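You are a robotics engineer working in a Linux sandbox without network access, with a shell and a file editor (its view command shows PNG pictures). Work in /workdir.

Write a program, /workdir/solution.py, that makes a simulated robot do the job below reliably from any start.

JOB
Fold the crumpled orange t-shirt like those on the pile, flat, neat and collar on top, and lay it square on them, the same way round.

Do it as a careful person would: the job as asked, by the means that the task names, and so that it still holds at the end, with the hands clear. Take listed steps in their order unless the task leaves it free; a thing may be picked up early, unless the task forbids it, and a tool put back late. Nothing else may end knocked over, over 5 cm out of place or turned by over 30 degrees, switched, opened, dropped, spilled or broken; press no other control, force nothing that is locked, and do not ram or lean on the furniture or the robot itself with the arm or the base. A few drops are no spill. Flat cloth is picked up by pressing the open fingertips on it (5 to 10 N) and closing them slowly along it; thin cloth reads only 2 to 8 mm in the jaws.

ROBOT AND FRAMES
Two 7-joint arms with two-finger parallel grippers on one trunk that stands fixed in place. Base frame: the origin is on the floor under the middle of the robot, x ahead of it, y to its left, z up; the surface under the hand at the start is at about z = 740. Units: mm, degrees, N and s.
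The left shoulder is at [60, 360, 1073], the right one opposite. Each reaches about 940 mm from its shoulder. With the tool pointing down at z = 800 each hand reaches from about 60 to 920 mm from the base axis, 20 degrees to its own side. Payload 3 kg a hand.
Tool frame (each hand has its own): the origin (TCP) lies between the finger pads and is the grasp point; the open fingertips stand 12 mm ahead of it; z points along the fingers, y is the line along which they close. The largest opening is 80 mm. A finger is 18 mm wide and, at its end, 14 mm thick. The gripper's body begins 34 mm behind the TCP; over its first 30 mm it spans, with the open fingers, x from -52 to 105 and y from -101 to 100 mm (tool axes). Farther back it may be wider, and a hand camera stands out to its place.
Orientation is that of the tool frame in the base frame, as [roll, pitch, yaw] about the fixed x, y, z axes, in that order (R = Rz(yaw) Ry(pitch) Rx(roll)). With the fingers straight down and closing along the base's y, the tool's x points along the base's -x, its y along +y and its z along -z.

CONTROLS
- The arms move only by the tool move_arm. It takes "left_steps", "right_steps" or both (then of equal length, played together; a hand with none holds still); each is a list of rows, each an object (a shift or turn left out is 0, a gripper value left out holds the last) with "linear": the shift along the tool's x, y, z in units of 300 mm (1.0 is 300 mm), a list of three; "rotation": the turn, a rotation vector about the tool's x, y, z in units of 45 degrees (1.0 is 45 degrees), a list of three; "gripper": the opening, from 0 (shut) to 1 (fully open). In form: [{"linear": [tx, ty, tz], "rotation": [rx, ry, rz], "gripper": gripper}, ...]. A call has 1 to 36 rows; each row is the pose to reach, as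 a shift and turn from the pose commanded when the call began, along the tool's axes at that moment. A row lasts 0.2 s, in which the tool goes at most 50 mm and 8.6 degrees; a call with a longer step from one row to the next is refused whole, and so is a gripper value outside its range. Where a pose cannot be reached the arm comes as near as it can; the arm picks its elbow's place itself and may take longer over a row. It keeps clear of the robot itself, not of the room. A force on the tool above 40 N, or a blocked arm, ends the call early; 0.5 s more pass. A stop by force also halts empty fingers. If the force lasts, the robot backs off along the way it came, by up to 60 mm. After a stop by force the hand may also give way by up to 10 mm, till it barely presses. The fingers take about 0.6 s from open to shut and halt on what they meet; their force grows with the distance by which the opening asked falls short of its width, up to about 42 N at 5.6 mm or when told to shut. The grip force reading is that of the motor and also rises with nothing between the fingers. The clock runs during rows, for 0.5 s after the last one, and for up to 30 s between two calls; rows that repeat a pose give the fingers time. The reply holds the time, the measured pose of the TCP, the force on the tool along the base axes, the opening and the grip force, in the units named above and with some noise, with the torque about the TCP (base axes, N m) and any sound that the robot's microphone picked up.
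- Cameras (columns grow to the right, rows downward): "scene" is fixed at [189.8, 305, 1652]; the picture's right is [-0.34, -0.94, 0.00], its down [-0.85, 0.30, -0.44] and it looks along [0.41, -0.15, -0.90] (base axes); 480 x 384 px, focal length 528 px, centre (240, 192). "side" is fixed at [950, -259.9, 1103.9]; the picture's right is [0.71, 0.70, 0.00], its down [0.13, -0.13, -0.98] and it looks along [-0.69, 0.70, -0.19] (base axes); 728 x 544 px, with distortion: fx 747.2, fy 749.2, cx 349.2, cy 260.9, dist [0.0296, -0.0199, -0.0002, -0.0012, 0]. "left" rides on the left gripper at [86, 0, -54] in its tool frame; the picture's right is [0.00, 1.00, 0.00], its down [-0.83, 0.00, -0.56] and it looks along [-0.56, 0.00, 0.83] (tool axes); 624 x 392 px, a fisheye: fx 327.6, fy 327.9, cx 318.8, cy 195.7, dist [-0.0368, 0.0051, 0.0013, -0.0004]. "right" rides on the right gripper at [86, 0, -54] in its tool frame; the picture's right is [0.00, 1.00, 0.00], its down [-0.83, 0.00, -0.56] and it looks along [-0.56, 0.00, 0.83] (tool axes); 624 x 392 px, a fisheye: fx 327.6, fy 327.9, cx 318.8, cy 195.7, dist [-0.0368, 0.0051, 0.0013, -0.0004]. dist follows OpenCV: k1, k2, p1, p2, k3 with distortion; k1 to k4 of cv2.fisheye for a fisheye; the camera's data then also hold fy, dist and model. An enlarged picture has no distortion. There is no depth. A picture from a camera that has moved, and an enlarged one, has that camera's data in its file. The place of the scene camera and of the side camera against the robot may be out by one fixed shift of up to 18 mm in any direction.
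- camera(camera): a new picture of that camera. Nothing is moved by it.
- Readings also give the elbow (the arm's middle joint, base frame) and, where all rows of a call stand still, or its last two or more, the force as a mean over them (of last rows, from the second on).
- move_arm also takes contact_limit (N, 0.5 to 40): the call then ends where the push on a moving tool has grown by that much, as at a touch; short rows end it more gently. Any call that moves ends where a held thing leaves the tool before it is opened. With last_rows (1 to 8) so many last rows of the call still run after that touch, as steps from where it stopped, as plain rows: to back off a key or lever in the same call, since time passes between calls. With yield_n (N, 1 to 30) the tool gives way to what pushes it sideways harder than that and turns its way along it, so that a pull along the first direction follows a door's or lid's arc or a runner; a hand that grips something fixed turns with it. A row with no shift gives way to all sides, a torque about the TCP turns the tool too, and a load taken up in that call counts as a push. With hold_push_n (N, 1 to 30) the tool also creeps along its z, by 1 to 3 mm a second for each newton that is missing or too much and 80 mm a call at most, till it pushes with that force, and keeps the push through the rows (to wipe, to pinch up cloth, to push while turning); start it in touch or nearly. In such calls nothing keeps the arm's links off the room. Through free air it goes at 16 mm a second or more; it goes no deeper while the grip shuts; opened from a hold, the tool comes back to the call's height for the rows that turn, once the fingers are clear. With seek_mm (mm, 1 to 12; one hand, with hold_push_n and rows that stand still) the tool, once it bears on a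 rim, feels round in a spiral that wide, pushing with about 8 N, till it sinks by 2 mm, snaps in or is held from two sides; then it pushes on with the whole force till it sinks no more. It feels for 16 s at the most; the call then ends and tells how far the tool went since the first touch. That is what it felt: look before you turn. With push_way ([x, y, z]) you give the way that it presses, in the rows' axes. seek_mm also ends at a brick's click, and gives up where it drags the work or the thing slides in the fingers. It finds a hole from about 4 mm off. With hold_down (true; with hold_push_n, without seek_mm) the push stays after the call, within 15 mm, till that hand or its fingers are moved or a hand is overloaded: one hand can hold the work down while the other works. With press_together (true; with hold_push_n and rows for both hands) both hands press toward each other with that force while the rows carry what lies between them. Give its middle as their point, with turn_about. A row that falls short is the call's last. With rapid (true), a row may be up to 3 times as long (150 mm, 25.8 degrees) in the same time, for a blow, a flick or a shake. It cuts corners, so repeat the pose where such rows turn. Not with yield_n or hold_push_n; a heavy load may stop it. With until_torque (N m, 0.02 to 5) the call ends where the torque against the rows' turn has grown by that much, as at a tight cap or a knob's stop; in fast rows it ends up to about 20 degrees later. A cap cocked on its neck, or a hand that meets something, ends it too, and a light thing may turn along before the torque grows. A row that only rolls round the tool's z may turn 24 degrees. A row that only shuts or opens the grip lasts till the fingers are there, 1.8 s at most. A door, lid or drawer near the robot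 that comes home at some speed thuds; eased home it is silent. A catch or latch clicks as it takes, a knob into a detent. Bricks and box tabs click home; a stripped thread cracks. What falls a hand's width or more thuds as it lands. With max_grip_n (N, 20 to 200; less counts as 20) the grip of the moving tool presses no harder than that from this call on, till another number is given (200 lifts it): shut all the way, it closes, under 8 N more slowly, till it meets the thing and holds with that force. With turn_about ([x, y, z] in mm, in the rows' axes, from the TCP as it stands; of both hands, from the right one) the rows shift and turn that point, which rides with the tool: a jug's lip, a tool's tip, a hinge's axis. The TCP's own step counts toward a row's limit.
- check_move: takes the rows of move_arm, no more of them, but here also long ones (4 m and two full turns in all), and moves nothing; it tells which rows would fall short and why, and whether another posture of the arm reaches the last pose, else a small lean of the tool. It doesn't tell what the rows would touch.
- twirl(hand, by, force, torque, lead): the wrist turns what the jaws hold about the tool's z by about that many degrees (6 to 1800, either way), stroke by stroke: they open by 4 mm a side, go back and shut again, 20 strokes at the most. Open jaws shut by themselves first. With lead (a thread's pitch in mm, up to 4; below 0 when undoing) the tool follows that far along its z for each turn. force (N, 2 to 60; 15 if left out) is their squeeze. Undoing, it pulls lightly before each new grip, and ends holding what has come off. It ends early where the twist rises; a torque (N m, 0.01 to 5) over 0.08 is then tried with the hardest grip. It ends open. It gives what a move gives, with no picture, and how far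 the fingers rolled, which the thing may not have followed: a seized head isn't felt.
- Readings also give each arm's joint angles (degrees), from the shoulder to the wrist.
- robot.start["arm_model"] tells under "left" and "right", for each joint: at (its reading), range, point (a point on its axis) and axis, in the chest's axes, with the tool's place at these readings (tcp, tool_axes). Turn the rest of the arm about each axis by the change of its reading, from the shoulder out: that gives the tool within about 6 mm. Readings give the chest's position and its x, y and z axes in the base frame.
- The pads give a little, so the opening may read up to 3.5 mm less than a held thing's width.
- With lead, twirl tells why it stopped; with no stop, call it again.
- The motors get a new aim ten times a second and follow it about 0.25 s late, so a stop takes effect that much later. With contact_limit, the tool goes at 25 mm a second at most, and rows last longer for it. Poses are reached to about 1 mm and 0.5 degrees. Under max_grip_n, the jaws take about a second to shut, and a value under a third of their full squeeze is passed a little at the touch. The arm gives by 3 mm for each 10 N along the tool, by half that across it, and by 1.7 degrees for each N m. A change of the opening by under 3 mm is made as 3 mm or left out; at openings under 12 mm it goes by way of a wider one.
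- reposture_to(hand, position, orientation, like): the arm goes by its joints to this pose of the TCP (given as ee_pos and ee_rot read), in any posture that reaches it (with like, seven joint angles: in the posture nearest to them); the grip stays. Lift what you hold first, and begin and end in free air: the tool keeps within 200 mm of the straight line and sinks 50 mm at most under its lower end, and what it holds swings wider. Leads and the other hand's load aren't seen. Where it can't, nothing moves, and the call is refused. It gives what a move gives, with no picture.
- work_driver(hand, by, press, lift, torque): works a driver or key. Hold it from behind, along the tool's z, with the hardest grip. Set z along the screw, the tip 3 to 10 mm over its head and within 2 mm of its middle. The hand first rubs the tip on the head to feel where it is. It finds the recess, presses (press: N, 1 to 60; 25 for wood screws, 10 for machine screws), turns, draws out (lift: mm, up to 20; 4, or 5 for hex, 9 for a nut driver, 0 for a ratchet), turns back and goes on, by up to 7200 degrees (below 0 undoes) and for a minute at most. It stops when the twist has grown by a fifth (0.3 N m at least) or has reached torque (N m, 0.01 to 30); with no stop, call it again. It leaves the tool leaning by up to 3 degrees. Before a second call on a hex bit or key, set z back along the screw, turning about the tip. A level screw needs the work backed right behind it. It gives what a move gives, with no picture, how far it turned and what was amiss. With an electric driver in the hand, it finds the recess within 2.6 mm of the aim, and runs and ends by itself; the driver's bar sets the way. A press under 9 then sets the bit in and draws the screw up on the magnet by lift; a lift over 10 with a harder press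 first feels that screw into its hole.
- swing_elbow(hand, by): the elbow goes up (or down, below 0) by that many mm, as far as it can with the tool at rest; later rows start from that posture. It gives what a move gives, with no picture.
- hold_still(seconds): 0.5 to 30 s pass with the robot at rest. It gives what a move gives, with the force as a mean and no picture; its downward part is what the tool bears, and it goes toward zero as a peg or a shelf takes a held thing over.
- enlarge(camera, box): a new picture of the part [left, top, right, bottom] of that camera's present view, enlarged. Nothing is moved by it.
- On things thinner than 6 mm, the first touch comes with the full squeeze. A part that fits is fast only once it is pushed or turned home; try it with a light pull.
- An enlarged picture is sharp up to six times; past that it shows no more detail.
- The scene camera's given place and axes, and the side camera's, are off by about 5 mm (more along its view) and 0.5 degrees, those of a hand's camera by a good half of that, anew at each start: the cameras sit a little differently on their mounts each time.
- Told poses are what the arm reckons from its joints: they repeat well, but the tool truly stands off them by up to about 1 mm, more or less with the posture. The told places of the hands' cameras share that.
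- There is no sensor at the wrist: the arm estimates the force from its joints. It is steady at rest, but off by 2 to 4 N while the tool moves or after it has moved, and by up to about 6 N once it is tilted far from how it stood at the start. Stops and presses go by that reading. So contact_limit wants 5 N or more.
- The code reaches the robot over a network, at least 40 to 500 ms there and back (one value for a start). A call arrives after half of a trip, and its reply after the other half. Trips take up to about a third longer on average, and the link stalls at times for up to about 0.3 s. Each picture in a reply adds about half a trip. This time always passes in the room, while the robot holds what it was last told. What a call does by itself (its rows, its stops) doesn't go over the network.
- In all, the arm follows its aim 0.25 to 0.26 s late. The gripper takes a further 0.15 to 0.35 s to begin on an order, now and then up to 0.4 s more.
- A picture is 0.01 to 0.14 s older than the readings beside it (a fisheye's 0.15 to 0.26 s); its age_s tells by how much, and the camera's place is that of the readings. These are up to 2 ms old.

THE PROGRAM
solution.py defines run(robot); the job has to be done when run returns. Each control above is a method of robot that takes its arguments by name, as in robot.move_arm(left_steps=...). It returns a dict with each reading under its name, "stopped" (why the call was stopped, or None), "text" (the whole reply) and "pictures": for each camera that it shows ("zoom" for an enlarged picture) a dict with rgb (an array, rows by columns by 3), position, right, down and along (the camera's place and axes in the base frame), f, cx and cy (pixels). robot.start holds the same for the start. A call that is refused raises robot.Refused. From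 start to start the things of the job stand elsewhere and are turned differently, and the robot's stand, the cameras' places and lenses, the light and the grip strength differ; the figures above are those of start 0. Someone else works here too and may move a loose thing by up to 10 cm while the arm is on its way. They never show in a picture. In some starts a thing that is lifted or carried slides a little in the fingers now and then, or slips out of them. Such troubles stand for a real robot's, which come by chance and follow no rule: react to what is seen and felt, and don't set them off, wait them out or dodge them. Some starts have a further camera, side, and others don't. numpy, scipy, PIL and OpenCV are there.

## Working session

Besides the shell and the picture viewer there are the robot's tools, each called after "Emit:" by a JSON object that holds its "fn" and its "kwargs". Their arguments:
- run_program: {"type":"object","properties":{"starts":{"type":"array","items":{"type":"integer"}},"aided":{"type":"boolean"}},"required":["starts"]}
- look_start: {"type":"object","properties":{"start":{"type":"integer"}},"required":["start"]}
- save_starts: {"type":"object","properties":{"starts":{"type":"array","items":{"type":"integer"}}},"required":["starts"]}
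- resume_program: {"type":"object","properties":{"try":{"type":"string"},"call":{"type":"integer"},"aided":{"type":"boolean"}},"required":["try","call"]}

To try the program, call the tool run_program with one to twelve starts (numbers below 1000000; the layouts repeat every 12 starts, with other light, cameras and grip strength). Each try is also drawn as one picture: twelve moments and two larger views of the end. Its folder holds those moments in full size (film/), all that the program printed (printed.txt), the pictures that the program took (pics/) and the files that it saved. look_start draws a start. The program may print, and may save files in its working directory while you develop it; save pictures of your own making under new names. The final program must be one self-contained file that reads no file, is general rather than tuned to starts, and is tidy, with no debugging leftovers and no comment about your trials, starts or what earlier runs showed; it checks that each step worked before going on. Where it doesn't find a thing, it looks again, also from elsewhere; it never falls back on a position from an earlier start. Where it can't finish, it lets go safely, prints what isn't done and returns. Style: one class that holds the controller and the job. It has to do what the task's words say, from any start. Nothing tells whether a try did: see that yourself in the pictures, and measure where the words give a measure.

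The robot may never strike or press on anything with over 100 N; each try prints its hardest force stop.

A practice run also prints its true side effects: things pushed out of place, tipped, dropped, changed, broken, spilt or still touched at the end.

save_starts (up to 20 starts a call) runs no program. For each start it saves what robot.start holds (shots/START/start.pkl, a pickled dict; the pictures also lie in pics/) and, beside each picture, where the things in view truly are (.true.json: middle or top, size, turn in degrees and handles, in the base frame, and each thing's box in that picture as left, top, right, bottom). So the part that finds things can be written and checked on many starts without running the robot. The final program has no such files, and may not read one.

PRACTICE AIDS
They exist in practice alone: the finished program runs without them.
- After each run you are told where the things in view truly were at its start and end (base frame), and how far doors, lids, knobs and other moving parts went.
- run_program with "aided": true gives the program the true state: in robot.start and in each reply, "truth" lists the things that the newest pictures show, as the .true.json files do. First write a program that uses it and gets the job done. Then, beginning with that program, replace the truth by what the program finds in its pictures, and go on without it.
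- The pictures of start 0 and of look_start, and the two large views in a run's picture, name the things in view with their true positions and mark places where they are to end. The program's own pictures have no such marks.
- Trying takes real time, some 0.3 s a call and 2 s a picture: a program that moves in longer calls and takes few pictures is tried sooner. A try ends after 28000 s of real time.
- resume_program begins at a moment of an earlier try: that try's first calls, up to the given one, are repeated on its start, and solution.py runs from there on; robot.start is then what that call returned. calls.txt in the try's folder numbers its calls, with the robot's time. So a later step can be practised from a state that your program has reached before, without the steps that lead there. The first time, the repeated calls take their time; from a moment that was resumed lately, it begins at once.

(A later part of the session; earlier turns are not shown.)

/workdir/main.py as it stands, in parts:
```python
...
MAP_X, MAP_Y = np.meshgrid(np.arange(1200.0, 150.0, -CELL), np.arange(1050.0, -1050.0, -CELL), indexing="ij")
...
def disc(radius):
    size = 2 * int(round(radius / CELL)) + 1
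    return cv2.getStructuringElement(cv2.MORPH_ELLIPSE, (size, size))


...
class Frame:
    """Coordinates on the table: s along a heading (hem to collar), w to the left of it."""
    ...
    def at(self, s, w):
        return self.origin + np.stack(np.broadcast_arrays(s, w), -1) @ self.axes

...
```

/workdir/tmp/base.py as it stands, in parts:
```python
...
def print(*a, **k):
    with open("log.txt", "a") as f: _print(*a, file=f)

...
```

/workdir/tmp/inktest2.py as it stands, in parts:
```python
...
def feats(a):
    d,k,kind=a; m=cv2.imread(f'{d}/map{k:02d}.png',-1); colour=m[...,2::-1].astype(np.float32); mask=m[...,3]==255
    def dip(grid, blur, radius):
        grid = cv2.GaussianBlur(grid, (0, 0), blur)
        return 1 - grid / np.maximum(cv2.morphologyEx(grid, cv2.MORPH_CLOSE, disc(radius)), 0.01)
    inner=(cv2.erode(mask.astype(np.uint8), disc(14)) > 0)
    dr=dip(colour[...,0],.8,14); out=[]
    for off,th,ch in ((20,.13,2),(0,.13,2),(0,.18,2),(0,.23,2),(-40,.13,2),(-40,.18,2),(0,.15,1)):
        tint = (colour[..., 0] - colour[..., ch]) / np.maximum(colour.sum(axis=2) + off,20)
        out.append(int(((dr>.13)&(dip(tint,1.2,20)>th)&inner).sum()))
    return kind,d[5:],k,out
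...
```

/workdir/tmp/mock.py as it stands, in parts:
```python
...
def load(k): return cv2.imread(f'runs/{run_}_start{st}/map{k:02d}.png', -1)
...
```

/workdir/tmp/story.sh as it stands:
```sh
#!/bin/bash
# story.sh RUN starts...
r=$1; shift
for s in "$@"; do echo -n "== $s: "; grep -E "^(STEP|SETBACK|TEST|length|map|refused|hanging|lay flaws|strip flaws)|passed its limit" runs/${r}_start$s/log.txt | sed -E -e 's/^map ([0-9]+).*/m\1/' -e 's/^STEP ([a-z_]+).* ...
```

```bash
cd /workdir; bash tmp/story.sh 042 48 49 50 51 52 53 54 55 56 57 58 59 | cut -c1-900; python tmp/final.py 042 48,49,50,51,52,53,54,55,56,57,58,59 4 1.2
```

```text
== 48: m1 shake_out m2 m3 fold_near_side m4 lay[0.7 0.3 1.  0.6 0.4 0.2 0.1] fold_near_side m5 fold_near_side m6 lay[0.9 0.4 0.6 0.6 0.3 0.3 0.1] fold_far_side m7 strip[0.4 0.  0.7 0.2] fold_in_half m8 m9 lay_on_pile m10 hang 155,120 hang 145,131 hang 141,136 m11 m12 m13 refused it found no way there; nothing moved 
== 49: m1 shake_out m2 m3 fold_near_side m4 lay[ 0.4  0.3  0.5  0.2  0.4  0.2 -0.2] fold_far_side m5 strip[ 0.3  0.1  1.1 -0.1] fold_near_side m6 fold_near_side m7 lay[ 0.7  0.2  0.5  0.2  0.5  0.4 -0.1] fold_far_side m8 strip[0.5 0.3 0.6 0.3] fold_in_half m9 m10 lay_on_pile m11 hang 144,133 hang 138,139 m12 m13 m14 [40N #296] 
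== 50: m1 shake_out m2 m3 fold_near_side m4 lay[ 0.2  0.3  1.5  0.7  0.2  0.1 -0.2] fold_near_side m5 fold_near_side m6 lay[0.7 0.6 1.4 0.1 0.6 0.3 0. ] fold_far_side m7 strip[0.4 0.2 1.1 0.3] fold_in_half m8 m9 lay_on_pile m10 hang 143,138 m11 m12 m13 
== 51: m1 shake_out m2 m3 fold_near_side m4 lay[ 0.3  0.2  0.1  0.6  0.5  0.2 -0.1] fold_far_side m5 strip[0.2 0.6 0.8 0.4] fold_in_half m6 m7 lay_on_pile m8 hang 137,139 m9 m10 m11 
== 52: m1 shake_out m2 m3 fold_near_side m4 lay[ 0.2  0.4  0.1  0.2  0.2  0.3 -0. ] fold_far_side m5 strip[0.4 0.8 0.7 0.5] fold_in_half m6 m7 lay_on_pile m8 hang 143,129 hang 139,133 m9 m10 m11 
== 53: m1 shake_out m2 m3 fold_near_side m4 fold_near_side m5 lay[0.3 0.6 0.2 0.4 0.6 0.3 0.2] fold_far_side m6 strip[0.2 0.  0.9 0.3] fold_in_half m7 m8 lay_on_pile m9 hang 148,125 hang 140,133 m10 length 450.0 m11 take_tip [40N #201] m12 length 608.0 m13 take_tip length 752.0 m14 m15 !collar does not show length 778.0 
== 54: m1 shake_out m2 m3 fold_near_side m4 lay[ 0.4  0.2  1.   0.1  0.3  0.4 -0.1] fold_near_side m5 fold_near_side m6 lay[0.4 0.4 0.3 0.3 0.2 0.2 0.1] fold_far_side m7 lay[0.2 1.8 1.  7.8 0.1 0.3 7. ] fold_near_side m8 fold_near_side m9 lay[0.5 0.7 0.5 0.  0.2 0.4 0.2] fold_far_side m10 strip[0.2 1.2 1.1 0.9] fold_in_half m11 m12 lay_on_pile m13 hang 131,120 hang 128,124 m14 m15 m16 [40N #332] 
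== 55: m1 shake_out m2 m3 fold_near_side m4 lay[ 0.4  0.4  0.1  0.6  0.   0.2 -0.2] fold_far_side m5 strip[0.3 0.7 0.8 0.4] fold_in_half m6 m7 lay_on_pile m8 hang 134,134 !an arm could not follow its way open_out length 450.0 m9 take_tip m10 length 522.0 m11 take_tip length 498.0 m12 take_tip length 750.0 m13 m14 
== 56: m1 shake_out m2 m3 fold_near_side m4 lay[0.5 0.6 0.6 0.1 0.3 0.2 0.4] fold_far_side m5 strip[0.4 1.  1.1 1.5] fold_near_side m6 fold_near_side m7 lay[0.2 0.5 0.5 0.1 0.3 0.4 0.4] fold_far_side m8 strip[0.3 1.4 1.3 1.4] fold_near_side m9 fold_near_side m10 lay[0.7 0.6 1.  0.2 0.2 0.4 0.2] fold_far_side m11 strip[0.5 0.2 0.6 0.7] fold_in_half m12 m13 lay_on_pile m14 hang 148,114 hang 137,126 hang 133,127 m15 m16 m17 
== 57: m1 shake_out m2 m3 fold_near_side m4 lay[ 0.3  0.2  0.5  0.1  0.2  0.4 -0.1] fold_far_side m5 strip[0.2 0.2 0.8 0.1] fold_in_half m6 m7 lay_on_pile m8 hang 150,133 hang 146,137 hang 142,141 m9 m10 m11 
== 58: m1 shake_out m2 m3 fold_near_side m4 lay[ 0.4  0.3  0.3  0.6  0.3  0.3 -0.1] fold_far_side m5 strip[0.2 0.2 0.4 0.2] fold_in_half m6 m7 lay_on_pile m8 hang 146,125 hang 140,131 hang 138,135 m9 m10 m11 refused it found no way there; nothing moved 
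== 59: m1 shake_out m2 m3 fold_near_side m4 lay[ 0.5  0.2  0.1  0.4  0.2  0.3 -0.1] fold_far_side m5 strip[0.2 0.3 0.7 0.2] fold_in_half refused it found no way there; nothing moved !an arm could not follow its way m6 strip[0.2 0.4 0.7 0.3] fold_in_half refused it found no way there; nothing moved m7 m8 lay_on_pile m9 hang 139,124 hang 133,128 m10 m11 m12 [40N #253] 
```

View /workdir/tmp/c.png

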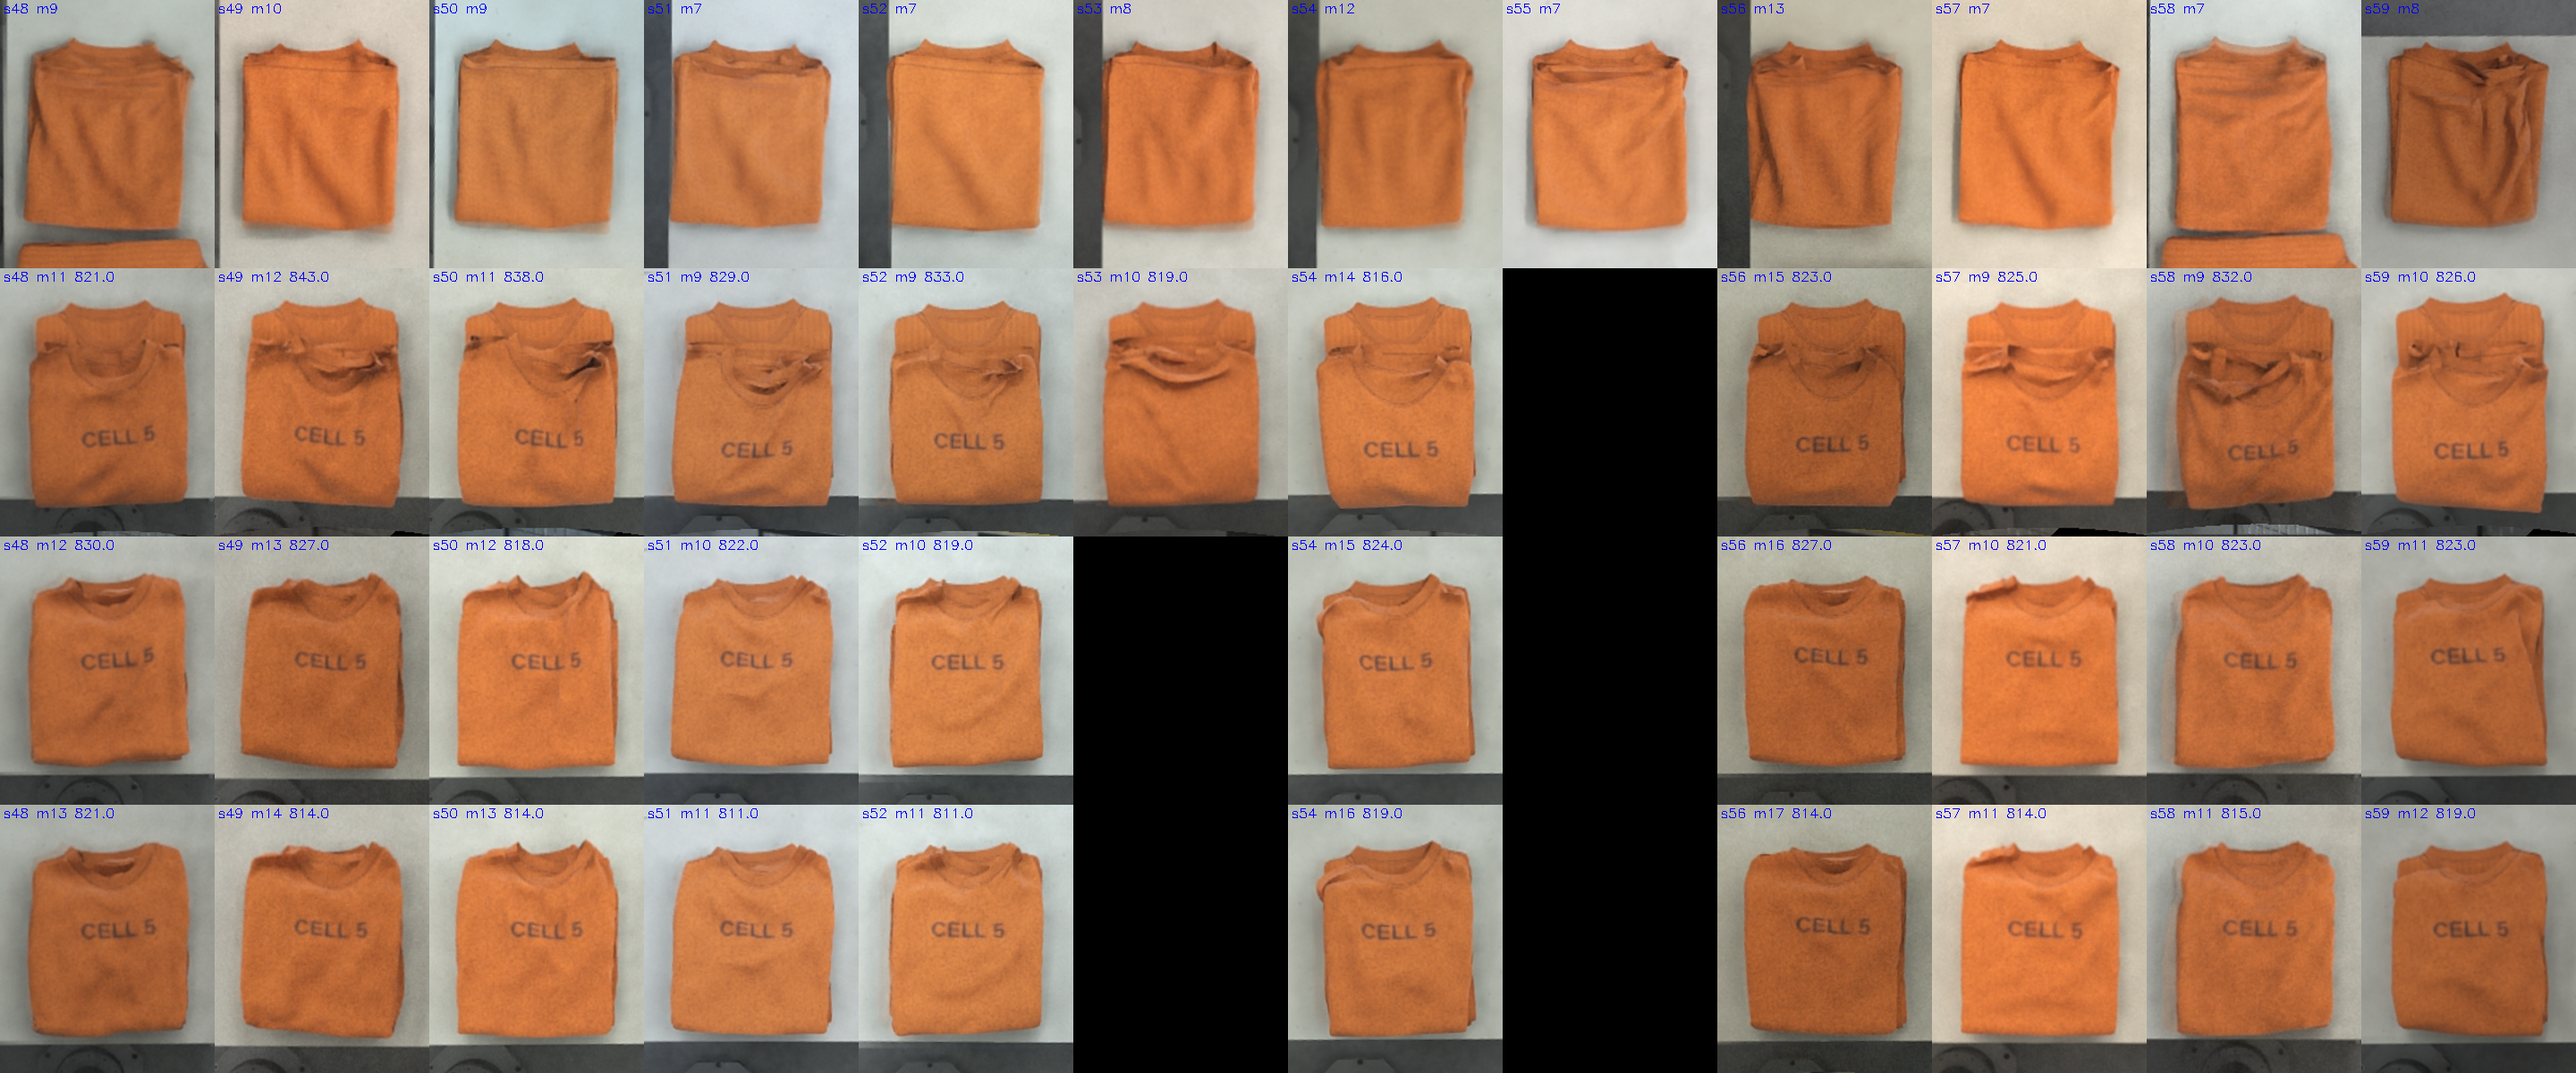

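```bash
cd /workdir; grep -B9 -A1 "SETBACK an arm" runs/042_start55/log.txt runs/042_start59/log.txt -h | cut -c1-420; grep -E "^(shoulder|STEP)" runs/042_start53/log.txt | head -8; python tmp/tiles.py 4 1.2 042:53:2,3,4,5
```

```text
  #136 t=275.1 (3232) l[553,162,1080] F[1,-2,-1] o10.1 j[3,120,63,-64] r[567,-53,1082] F[-2,1,1] o9.6 j[-4,108,65,-62]
hanging {'left': 134.0, 'right': 134.0} {'left': 255.5, 'right': 255.5}
  #142 t=282.8 (3366) l[504,-252,1088] F[0,-1,-1] o10.1 j[12,46,89,-30] r[516,-467,1095] F[-2,0,1] o9.6 j[-28,131,64,-99]
  #143 t=285.3 (3416) l[504,-252,1088] F[-1,-1,-1] o10.1 j[12,46,89,-30] r[516,-466,1096] F[0,0,-1] o9.6 j[24,131,64,-112]
recheck [3.2 0. ] -3.4 282.0
  #147 t=290.2 (3526) l[214,-265,1092] F[1,-1,-1] o9.9 j[26,88,79,-18] r[227,-483,1093] F[0,0,-2] o9.6 j[12,157,95,-126]
  #148 t=291.7 (3560) l[215,-264,1073] F[0,-2,-2] o9.9 j[26,90,76,-18] r[229,-484,1056] F[0,1,1] o9.6 j[8,161,90,-121] !! ['left hand SHORT: row 2 (row 2: the arm would meet the other arm; short by 18.0 mm and 0.0 degrees)']
  #149 t=292.6 (3578) l[215,-264,1066] F[0,-2,-3] o9.9 j[26,91,75,-19] r[230,-484,1055] F[0,0,1] o9.6 j[8,162,89,-121] !! ['left hand SHORT: row 1 (row 1: the arm would meet the other arm; short by 11.0 mm and 0.0 degrees)']
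  #150 t=293.6 (3599) l[215,-264,1066] F[0,-2,-2] o9.9 j[26,91,76,-19] r[230,-483,1055] F[0,2,0] o9.6 j[8,161,89,-121] !! ['left hand SHORT: row 1 (row 1: the arm would meet the other arm; short by 11.0 mm and 1.0 degrees)']
SETBACK an arm could not follow its way
  #151 t=295.6 (3651) l[215,-264,1064] F[0,-1,0] o40.0 j[26,91,75,-19] r[230,-483,1054] F[0,2,-1] o9.6 j[8,161,89,-121]
--
  #82 t=165.9 (2052) l[620,-289,758] F[-1,-2,5] o21.6 j[47,48,37,-135] r[421,-284,757] F[1,-1,4] o22.3 j[33,148,11,110]
dip left 1.7
dip right 1.4
  #83 t=169.3 (2131) l[622,-286,759] F[-3,-2,5] o5.0 j[46,48,38,-134] r[421,-280,758] F[2,-2,6] o7.8 j[59,152,35,89]
  #84 t=170.2 (2148) l[622,-286,759] F[-3,-2,5] o5.0 j[46,48,38,-134] r[421,-280,758] F[2,-2,6] o7.8 j[59,152,35,89]
draw 15 50.0 0.0
  #85 t=171.0 (2166) l[622,-284,763] F[0,-2,-1] o5.0 j[48,48,42,-138] r[420,-279,760] F[3,-1,0] o7.3 j[60,153,35,88] !! ['right hand SHORT: row 1 (row 1: the arm would meet the other arm; short by 3.0 mm and 1.0 degrees)']
  #86 t=171.8 (2180) l[624,-284,765] F[0,-2,-1] o5.0 j[48,47,42,-139] r[421,-279,761] F[2,-1,-1] o7.3 j[60,153,35,88] !! ['right hand SHORT: row 1 (row 1: the arm would meet the other arm; short by 3.0 mm and 1.0 degrees)']
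  #87 t=172.7 (2197) l[624,-284,765] F[0,-3,-1] o5.0 j[48,47,42,-139] r[421,-279,761] F[2,1,0] o7.3 j[60,153,35,87] !! ['stopped in row 2 (left hand): the arm was blocked (arm near the other arm); the commanded pose is now the measured one']
SETBACK an arm could not follow its way
  #88 t=178.3 (2257) l[624,-284,765] F[1,-3,0] o39.9 j[48,47,42,-139] r[421,-279,761] F[1,0,0] o40.3 j[60,153,35,87]
STEP shake_out 0 False
shoulder [756.  64.] [ -72.1 -133.7] False
STEP fold_near_side 0 True
STEP fold_near_side 1 False
STEP fold_far_side 2 True
STEP fold_in_half 2 True
STEP lay_on_pile 2 True
STEP take_tip 0 False
```

View /workdir/tmp/c.png

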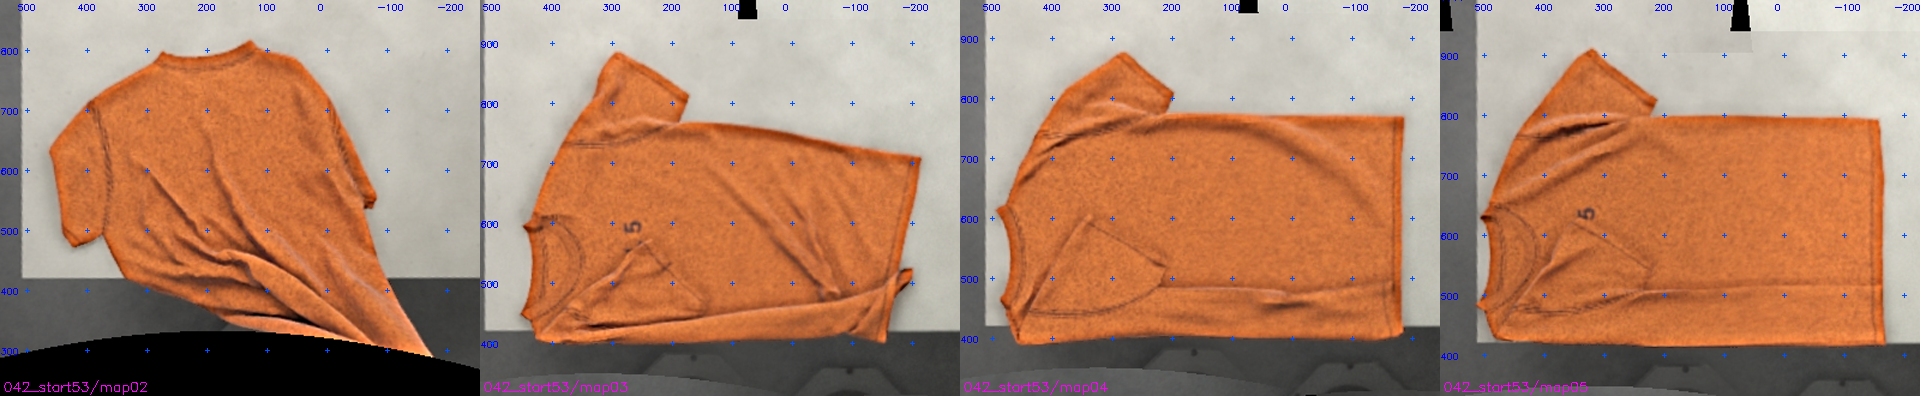

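```bash
cd /workdir && cat > tmp/faces.py <<'E'
# collect maps in which the face is judged, in the chest frame
import sys,re,glob,cv2,pickle,numpy as np
sys.path.insert(0,'.')
from main import *
out=[]
for d in sorted(sum([glob.glob(f'runs/{r}_start*') for r in '034,035,036,037,042'.split(',')],[])):
    L=open(d+'/log.txt').read().split('\n'); k=None
    for i,l in enumerate(L):
        if l.startswith('map '):
            k=int(l.split()[1]); rest=[]
            for m in L[i+1:]:
                if m.startswith(('map ','  #')): break
                rest.append(m)
            ch=next((m for m in rest if m.startswith('chest')),None)
            if ch is None: continue
            v=[float(x) for x in re.findall(r'-?[\d.]+(?:e-?\d+)?',ch)]
            kind=next((m.split()[1]+' '+m.split()[3] for m in rest if m.startswith('STEP')),None) or next(('turn '+m.split()[-1] for m in rest if m.startswith('shoulder')),None)
            if kind and not kind.startswith('open'): out.append((d,k,kind,v))
pickle.dump(out,open('tmp/faces.pkl','wb')); 
import collections; print(collections.Counter(o[2] for o in out))
E
python tmp/faces.py; cat > tmp/faces2.py <<'E'
import sys,cv2,pickle,numpy as np
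sys.path.insert(0,'.')
from main import *
D=pickle.load(open('tmp/faces.pkl','rb')); S,W=np.meshgrid(np.arange(20,-260,-2.),np.arange(130,-130,-2.),indexing='ij')
def dip(grid, blur, radius):
    grid = cv2.GaussianBlur(grid, (0, 0), blur)
    return 1 - grid / np.maximum(cv2.morphologyEx(grid, cv2.MORPH_CLOSE, disc(radius)), 0.01)
R=[]
for d,k,kind,v in D:
    a=cv2.imread(f'{d}/map{k:02d}.png',-1); p=Frame(v[:2],v[2]).at(S,W)
    t=cv2.remap(a[...,2::-1].astype(np.float32),np.float32((MAP_Y[0,0]-p[...,1])/2),np.float32((MAP_X[0,0]-p[...,0])/2),1)
    R.append((d[5:].replace('_start',' s')+f' m{k}',kind,t))
pickle.dump(R,open('tmp/faces2.pkl','wb'))
T=[]
for n,kind,t in R:
    if n.startswith('042') and (kind.startswith('turn') or n.endswith((' m3',' m4'))):
        tint=(t[...,0]-t[...,2])/(t.sum(2)+20); ink=np.minimum(dip(t[...,0],.8,14),dip(tint,1.2,20))>0.13
        u=np.uint8(t[...,::-1]).copy(); u[ink]=(255,0,0); cv2.putText(u,n[4:],(2,10),0,.35,(255,0,0)); T.append(u)
im=np.vstack([np.hstack(T[i::3][:12]) for i in range(3)]); cv2.imwrite('tmp/c.png',cv2.resize(im,None,fx=1.3,fy=1.3))
E
python tmp/faces2.py
```

```text
Counter({'fold_near_side False': 77, 'fold_far_side True': 58, 'fold_in_half True': 43, 'turn True': 36, 'fold_near_side True': 28, 'smooth_sleeve True': 9, 'turn False': 3, 'turn -114.]': 1, 'turn -115.6]': 1, 'turn -142.2]': 1, 'turn -138.3]': 1, 'turn -135.5]': 1, 'turn -124.7]': 1, 'turn -144.9]': 1, 'turn -141.3]': 1, 'turn -119.6]': 1, 'turn -118.8]': 1, 'turn -134.9]': 1})
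```

View /workdir/tmp/c.png

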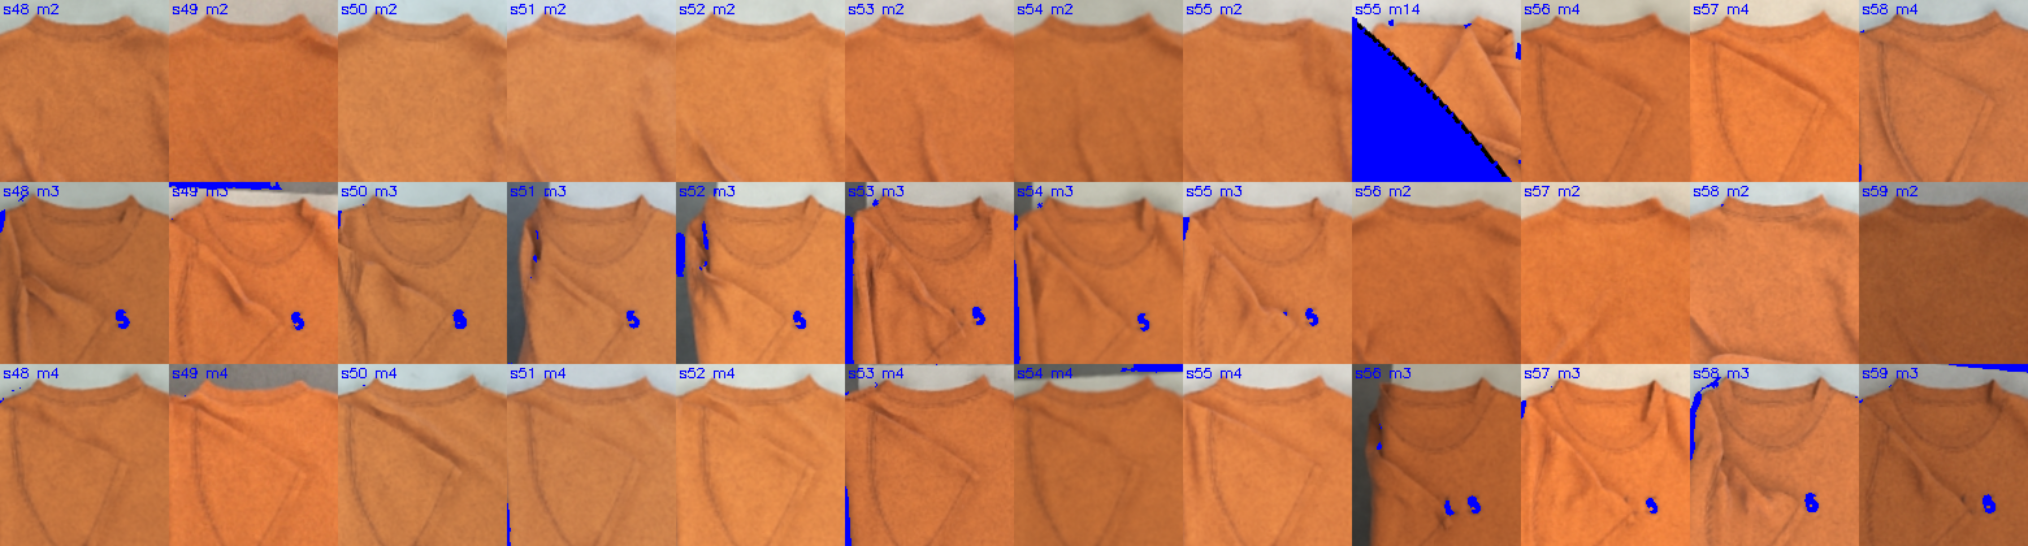

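```bash
cd /workdir; wc main.py; sed -n 1,330p main.py
```

```text
 1235  8354 70327 main.py
"""Fold a crumpled orange t-shirt and lay it on the pile of folded ones."""
import re

import cv2
import numpy as np
from scipy.spatial.transform import Rotation

HANDS = ("left", "right")

# The robot (mm, degrees).
SHOULDER = {"left": np.array([60.0, 360.0, 1073.0]), "right": np.array([60.0, -360.0, 1073.0])}
UPPER_ARM, FOREARM, WRIST_OFFSET, TOOL_LENGTH = 327.0, 393.0, 88.0, 207.6
WRIST_RANGE = (270.0, 708.0)
YAW_RANGE = {"left": np.array([-200.0, 110.0]), "right": np.array([-110.0, 200.0])}
FACING = {"left": -90.0, "right": 90.0}
FINGERTIP, HIGHEST = 12.0, 780.0
FINGERS_DOWN = Rotation.from_matrix(np.diag([-1.0, 1.0, -1.0]))
TABLE_Z = 740.0

# The map of the table.
CELL = 2.0
MAP_X, MAP_Y = np.meshgrid(np.arange(1200.0, 150.0, -CELL), np.arange(1050.0, -1050.0, -CELL), indexing="ij")

# The shirt.
HALF_WIDTH, LENGTH, SLEEVE, HEAP = 240.0, 670.0, 125.0, 50.0
COLLAR = [(-34, 140), (-17, 92), (0, 76), (-12, 55), (-20, 20), (-20, -20), (-12, -55), (0, -76), (-17, -92), (-34, -140)]
FLANK = [(-34, -140), (-60, -212), (-172, -368), (-292, -292), (-278, -243), (-400, -243)]
SLEEVE_TIP = 360.0

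# The folds.
PINCH, WIDE_PINCH = 44.0, 54.0
WIDTH_AT_CHEST, WIDTH_AT_HEM = 278.0, 268.0
HEM_BITE, PACKET_BITE, INSET = 40.0, 70.0, 30.0
HEM_SHORT = {"left": 10.0, "right": 3.0}
SKIM = 1.5

# The pile, measured from its middle toward the collar.
PILE_HEIGHT, HANGING = 39.0, 75.0
LANDING, PRINT_AT, PRINT_TO_GRIP = 2.0, 18.0, 128.0
MOST_EXTENT = {"collar": 206.0, "fold": 203.0, "left": 165.0, "right": 165.0}

MOST_FLIPS, MOST_SETBACKS, MOST_SECONDS = 8, 8, 1500.0


class Setback(Exception):
    """A step did not work."""


def unit(degrees):
    return np.array([np.cos(np.radians(degrees)), np.sin(np.radians(degrees))])


def heading(vector):
    return np.degrees(np.arctan2(vector[1], vector[0]))


def nearest_turn(angle, to, period=360.0):
    return to + (angle - to + period / 2) % period - period / 2


def middling(values):
    values = values[np.isfinite(values)]
    return np.median(values) if len(values) else np.nan


def place(xy, height, yaw, lean=(0.0, 0.0)):
    """A hand pose: fingertips `height` over the table at xy, turned by yaw, leaning by degrees along x and y."""
    return np.array([xy[0], xy[1], TABLE_Z + FINGERTIP + height, yaw, lean[0], lean[1]], float)


def raised(pose, up):
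    return pose + [0, 0, up, 0, 0, 0]


def cells(points):
    points = np.asarray(points, float)
    return np.round(np.stack([MAP_Y[0, 0] - points[..., 1], MAP_X[0, 0] - points[..., 0]], -1) / CELL).astype(np.int32)


def sample(grid, points):
    at = cells(points)
    return grid[np.clip(at[..., 1], 0, grid.shape[0] - 1), np.clip(at[..., 0], 0, grid.shape[1] - 1)]


def points_of(mask):
    return np.stack([MAP_X[mask], MAP_Y[mask]], -1)


def area_of(mask):
    return np.count_nonzero(mask) * CELL ** 2


def outline_of(mask):
    contours = cv2.findContours(mask.astype(np.uint8), cv2.RETR_EXTERNAL, cv2.CHAIN_APPROX_NONE)[0]
    column, row = max(contours, key=cv2.contourArea)[:, 0].T
    return np.stack([MAP_X[row, column], MAP_Y[row, column]], -1)


def dotted(corners, step):
    corners = np.asarray(corners, float)
    way = np.concatenate([[0], np.cumsum(np.linalg.norm(np.diff(corners, axis=0), axis=1))])
    return np.column_stack([np.interp(np.arange(0, way[-1], step), way, column) for column in corners.T])


def disc(radius):
    size = 2 * int(round(radius / CELL)) + 1
    return cv2.getStructuringElement(cv2.MORPH_ELLIPSE, (size, size))


def blobs(mask, least_area=8000.0):
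    """The connected parts of a mask with their holes filled, largest first."""
    mask = cv2.morphologyEx(mask.astype(np.uint8), cv2.MORPH_OPEN, disc(2))
    contours = cv2.findContours(mask, cv2.RETR_EXTERNAL, cv2.CHAIN_APPROX_NONE)[0]
    return [cv2.drawContours(np.zeros_like(mask), [c], 0, 1, -1) > 0
            for c in sorted(contours, key=cv2.contourArea, reverse=True) if cv2.contourArea(c) * CELL ** 2 > least_area]


class Frame:
    """Coordinates on the table: s along a heading (hem to collar), w to the left of it."""

    def __init__(self, origin, angle):
        self.origin, self.angle = np.asarray(origin, float), angle
        self.axes = np.array([unit(angle), unit(angle + 90)])

    def at(self, s, w):
        return self.origin + np.stack(np.broadcast_arrays(s, w), -1) @ self.axes

    def of(self, points):
        return ((np.asarray(points) - self.origin) @ self.axes.T).T

    def of_map(self):
        return self.of(np.dstack([MAP_X.T, MAP_Y.T]))


class ShirtFolder:
    def __init__(self, robot):
        self.robot = robot
        self.state = robot.start
        self.aim = {hand: self.measured(hand, 0.0) for hand in HANDS}
        self.holding, self.hold_failed, self.shoulder_missed, self.untouched = set(), False, False, True
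        self.face_down, self.flips, self.smoothed, self.on_pile = False, 0, False, False
        self.pile = self.pile_home = None
        self.right_edge = -np.inf

    def note(self, *what):
        pass

    # ---------------------------------------------------------------- motion

    def measured(self, hand, yaw_near):
        turn = Rotation.from_euler("xyz", self.state[hand + "_ee_rot"], degrees=True)
        fingers = turn.apply([0, 0, 1])
        lean = np.degrees(np.arccos(np.clip(-fingers[2], -1, 1))) * unit(heading(fingers))
        yaw = (self.attitude(0.0, lean).inv() * turn).as_rotvec(degrees=True)[2]
        return np.array([*self.state[hand + "_ee_pos"], nearest_turn(-yaw, yaw_near), *lean])

    @staticmethod
    def attitude(yaw, lean):
        tilt = Rotation.from_rotvec([lean[1], -lean[0], 0.0], degrees=True)
        return tilt * Rotation.from_euler("z", yaw, degrees=True) * FINGERS_DOWN

    def wrist_miss(self, hand, position, leans):
        """For each lean, how far the wrist is out of its range, or so near that the elbow backs out past the table's end."""
        size = np.radians(np.linalg.norm(leans, axis=1))
        fingers = np.column_stack([np.radians(leans) * np.sinc(size / np.pi)[:, None], -np.cos(size)])
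        flange = position - SHOULDER[hand] - TOOL_LENGTH * fingers
        across = flange - np.sum(flange * fingers, axis=1, keepdims=True) * fingers
        x, y, z = (flange - WRIST_OFFSET * across / np.linalg.norm(across, axis=1, keepdims=True)).T
        reach = np.sqrt(x ** 2 + y ** 2 + z ** 2)
        due = np.clip(reach, *WRIST_RANGE)
        rise = np.arcsin(z / reach) + np.arccos((UPPER_ARM ** 2 + due ** 2 - FOREARM ** 2) / (2 * UPPER_ARM * due))
        elbow_y = SHOULDER[hand][1] + UPPER_ARM * np.cos(rise) * y / np.hypot(x, y)
        return np.abs(reach - due) + np.maximum(self.right_edge - 55 - elbow_y, 0)

    def reaching(self, hand, pose):
        """The pose with the least extra lean that brings the wrist into its range, and by how much it still misses."""
        azimuth = heading(pose[:3] - SHOULDER[hand])
        extra = np.arange(-50.0, 90.0, 0.25)
        leans = pose[4:] + extra[:, None] * unit(azimuth)
        miss = self.wrist_miss(hand, pose[:3], leans)
        best = np.argmin(miss + 0.2 * np.abs(extra))
        return np.array([*pose[:3], np.clip(pose[3], *(azimuth + YAW_RANGE[hand])), *leans[best]]), miss[best]

    def seated(self, hand, pose, most_turn=60):
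        """The pose brought into reach by turning it and leaning it about its closing line, or None."""
        turn, extra = (grid.ravel() for grid in np.meshgrid(np.arange(-most_turn, most_turn + 1, 3), np.arange(-36, 37)))
        across = unit(pose[3] + turn).T
        leans = np.linalg.norm(pose[4:]) * unit(heading(pose[4:]) + turn).T + extra[:, None] * across
        lean = np.sum(leans * across, axis=1)
        aside = np.abs(extra * (across @ unit(heading(pose[:3] - SHOULDER[hand]) + 90)))
        # Past these leans the camera or the gripper's body meets the table.
        possible = (self.wrist_miss(hand, pose[:3], leans) < 0.5) & (-36 <= lean) & (lean <= 22)
        best = np.argmin(np.where(possible, np.abs(turn) + 0.5 * np.abs(extra) + 4 * np.maximum(aside - 5, 0), np.inf))
        return np.array([*pose[:3], pose[3] + turn[best], *leans[best]]) if possible.any() else None

    def in_reach(self, hand, pose):
        """The seated pose, if need be a little nearer to the arm."""
        for nearer in range(0, 45, 4):
            seated = self.seated(hand, pose - [*nearer * unit(heading(pose[:3] - SHOULDER[hand])), 0, 0, 0, 0])
            if seated is not None:
                return seated
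        raise Setback("the shirt lies out of reach")

    def farthest_x(self, hand, y, height):
        return next((x for x in np.arange(1000.0, 400.0, -10.0) if self.reaching(hand, place((x, y), height, 0))[1] < 0.5), 400.0)

    def move(self, ways, speed=48.0, ease=1, opening=None, **options):
        """Take the hands through their lists of poses, in step with each other."""
        ways = {hand: np.vstack([self.aim[hand], way]) for hand, way in ways.items()}
        legs = len(next(iter(ways.values()))) - 1

        def along(hand, times):
            way = ways[hand]
            poses = np.column_stack([np.interp(times, np.arange(legs + 1), column) for column in way.T])
            return np.array([self.reaching(hand, pose)[0] for pose in poses])

        fine = np.linspace(0, legs, 16 * legs + 1)
        cost = np.full(len(fine) - 1, 1e-3)
        for hand in ways:
            step = np.diff(along(hand, fine), axis=0)
            cost = np.maximum.reduce([cost, np.linalg.norm(step[:, :3], axis=1) / speed, np.linalg.norm(step[:, 3:], axis=1) / 7.5])
        total = np.concatenate([[0], np.cumsum(cost)])
        if ease > 1:
            marks = np.linspace(0, total[-1], int(np.ceil(total[-1])) + 1)
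            marks = np.convolve(np.pad(marks, ease - 1, mode="edge"), np.ones(ease) / ease, "valid")[1:]
        else:
            marks = np.concatenate([np.linspace(a, b, int(np.ceil(b - a)) + 1)[1:] for a, b in zip(total[:-1:16], total[16::16])])
        return self.play({hand: along(hand, np.interp(marks, total, fine)) for hand in ways}, opening, **options)

    def play(self, rows, opening=None, jolts=0, **options):
        """Run the rows; so many times, they go on after a passing jolt or a halt near the other arm."""
        rows = {hand: np.vstack([self.aim[hand], poses]) for hand, poses in rows.items()}
        steps = [np.diff(poses, axis=0) for poses in rows.values()]
        parts = np.max([np.maximum(np.linalg.norm(d[:, :3], axis=1) / 49.5, np.linalg.norm(d[:, 3:], axis=1) / 8.2) for d in steps], axis=0)
        times = np.concatenate([i + np.arange(1, n + 1) / n for i, n in enumerate(np.floor(parts).astype(int) + 1)])
        rows = {hand: np.column_stack([np.interp(times, np.arange(len(poses)), c) for c in poses.T]) for hand, poses in rows.items()}
        openings = np.broadcast_to(opening, len(parts))[np.ceil(times).astype(int) - 1]
        first = 0
        while first < len(times):
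            going = "right" in rows and np.linalg.norm(rows["right"][-1, :3] - self.aim["right"][:3]) > 105
            last = first + (3 if going and not self.tuck_elbow() else 36)
            steps = {hand + "_steps": [self.row(hand, *row) for row in zip(poses[first:last], openings[first:])] for hand, poses in rows.items()}
            self.state = self.robot.move_arm(**steps, **options)
            short = False
            for hand, poses in rows.items():
                goal = poses[first:last][-1]
                here = self.measured(hand, (goal[3] + self.aim[hand][3]) / 2)
                miss = np.linalg.norm(here[:3] - goal[:3])
                astray = miss > 7 or np.linalg.norm(here[3:] - goal[3:]) > 3 or "hand out of reach" in self.state["text"]
                self.aim[hand] = here if astray or self.state["stopped"] else goal
                short |= miss > 15
            self.note("move")
            empty = {hand for hand in self.holding if self.state[hand + "_opening"] < 0.8}
            if empty:
                self.holding -= empty
                raise Setback("the shirt slipped from the %s hand" % " and the ".join(empty))
            jolt = re.search(r"row (\d+).*(passed its limit|(meet|near) the other arm)", self.state["text"])
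            if jolt and jolts and max(np.linalg.norm(self.state[hand + "_contact_force"]) for hand in rows) < 14:
                rest = min(first + int(jolt[1]), len(times)) - 1
                return self.play({hand: poses[rest:] for hand, poses in rows.items()}, openings[rest:], jolts - 1, **options)
            if short or self.state["stopped"]:
                return False
            first = last
        return True

    def tuck_elbow(self):
        """Raise the right elbow if it has dodged out to the side, where it could meet the room; tells whether it is up."""
        def out():
            flange = self.aim["right"][:2] - TOOL_LENGTH * np.radians(self.aim["right"][4:])
            shoulder = SHOULDER["right"][:2]
            return (self.state["right_elbow"][:2] - shoulder) @ unit(heading(flange - shoulder) - 90) > 45
        if out():
            self.state = self.robot.swing_elbow(hand="right", by=300)
            self.note("swing")
            self.note("move")
        return not out()

    def row(self, hand, pose, opening):
        start = self.aim[hand]
        back = self.attitude(start[3], start[4:]).inv()
        row = {"linear": (back.apply(pose[:3] - start[:3]) / 300).tolist(),
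               "rotation": ((back * self.attitude(pose[3], pose[4:])).as_rotvec(degrees=True) / 45).tolist()}
        if opening is not None:
            row["gripper"] = float(opening) / 80
        return row

    def shifted(self, hand, xy=(0.0, 0.0), up=0.0):
        return self.aim[hand] + [xy[0], xy[1], up, 0, 0, 0]

    def carry(self, ways, speed=48.0, ease=1):
        if not self.move(ways, speed, ease, jolts=2):
            raise Setback("an arm could not follow its way")

    @staticmethod
    def aside(hand, pose):
        """The pose from which a hand slips in under the other arm; elsewhere, the pose itself."""
        other = SHOULDER[hand][:2] * [1, -1]
        return pose - [0, np.sign(other[1]) * 1.5 * max(400 - np.linalg.norm(pose[:2] - other), 0), 0, 0, 0, 0]

    def rise(self, hands, height):
        low = [hand for hand in hands if self.aim[hand][2] < TABLE_Z + height]
        if low:
            self.move({hand: [self.shifted(hand, up=TABLE_Z + height - self.aim[hand][2])] for hand in low})

    def travel(self, poses, opening):
        """Take empty hands through free air to their poses, and leave their elbows upright."""
        self.rise(poses, 70)
        self.move({hand: [self.aside(hand, self.aim[hand]), self.aside(hand, pose), pose] for hand, pose in poses.items()}, ease=2, opening=opening)
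        for hand, pose in poses.items():
            self.aim[hand] = self.measured(hand, self.aim[hand][3])
            self.untwist(hand, self.reaching(hand, pose)[0])

    def untwist(self, hand, pose):
        if abs(self.twist(hand)) > 25 or np.linalg.norm(self.aim[hand] - pose) > 12:
            side, azimuth = (1 if hand == "right" else -1), heading(pose[:3] - SHOULDER[hand])
            self.reposture(hand, pose, [side * azimuth, 20, 0, 100, 0, 60, side * (azimuth - pose[3])])

    def twist(self, hand):
        return self.state[hand + "_joint angles"][2]

    def twist_right_arm(self, twist):
        """Twist the upper arm, with the hand at rest."""
        change = twist - self.twist("right")
        self.reposture("right", self.aim["right"], np.add(self.state["right_joint angles"], [-change, 0, change, 0, 0, 0, 0]).tolist())

    def reposture(self, hand, pose, like):
        orientation = self.attitude(pose[3], pose[4:]).as_euler("xyz", degrees=True)
        try:
            self.state = self.robot.reposture_to(hand=hand, position=pose[:3].tolist(), orientation=orientation.tolist(), like=like)
        except self.robot.Refused as no:
```

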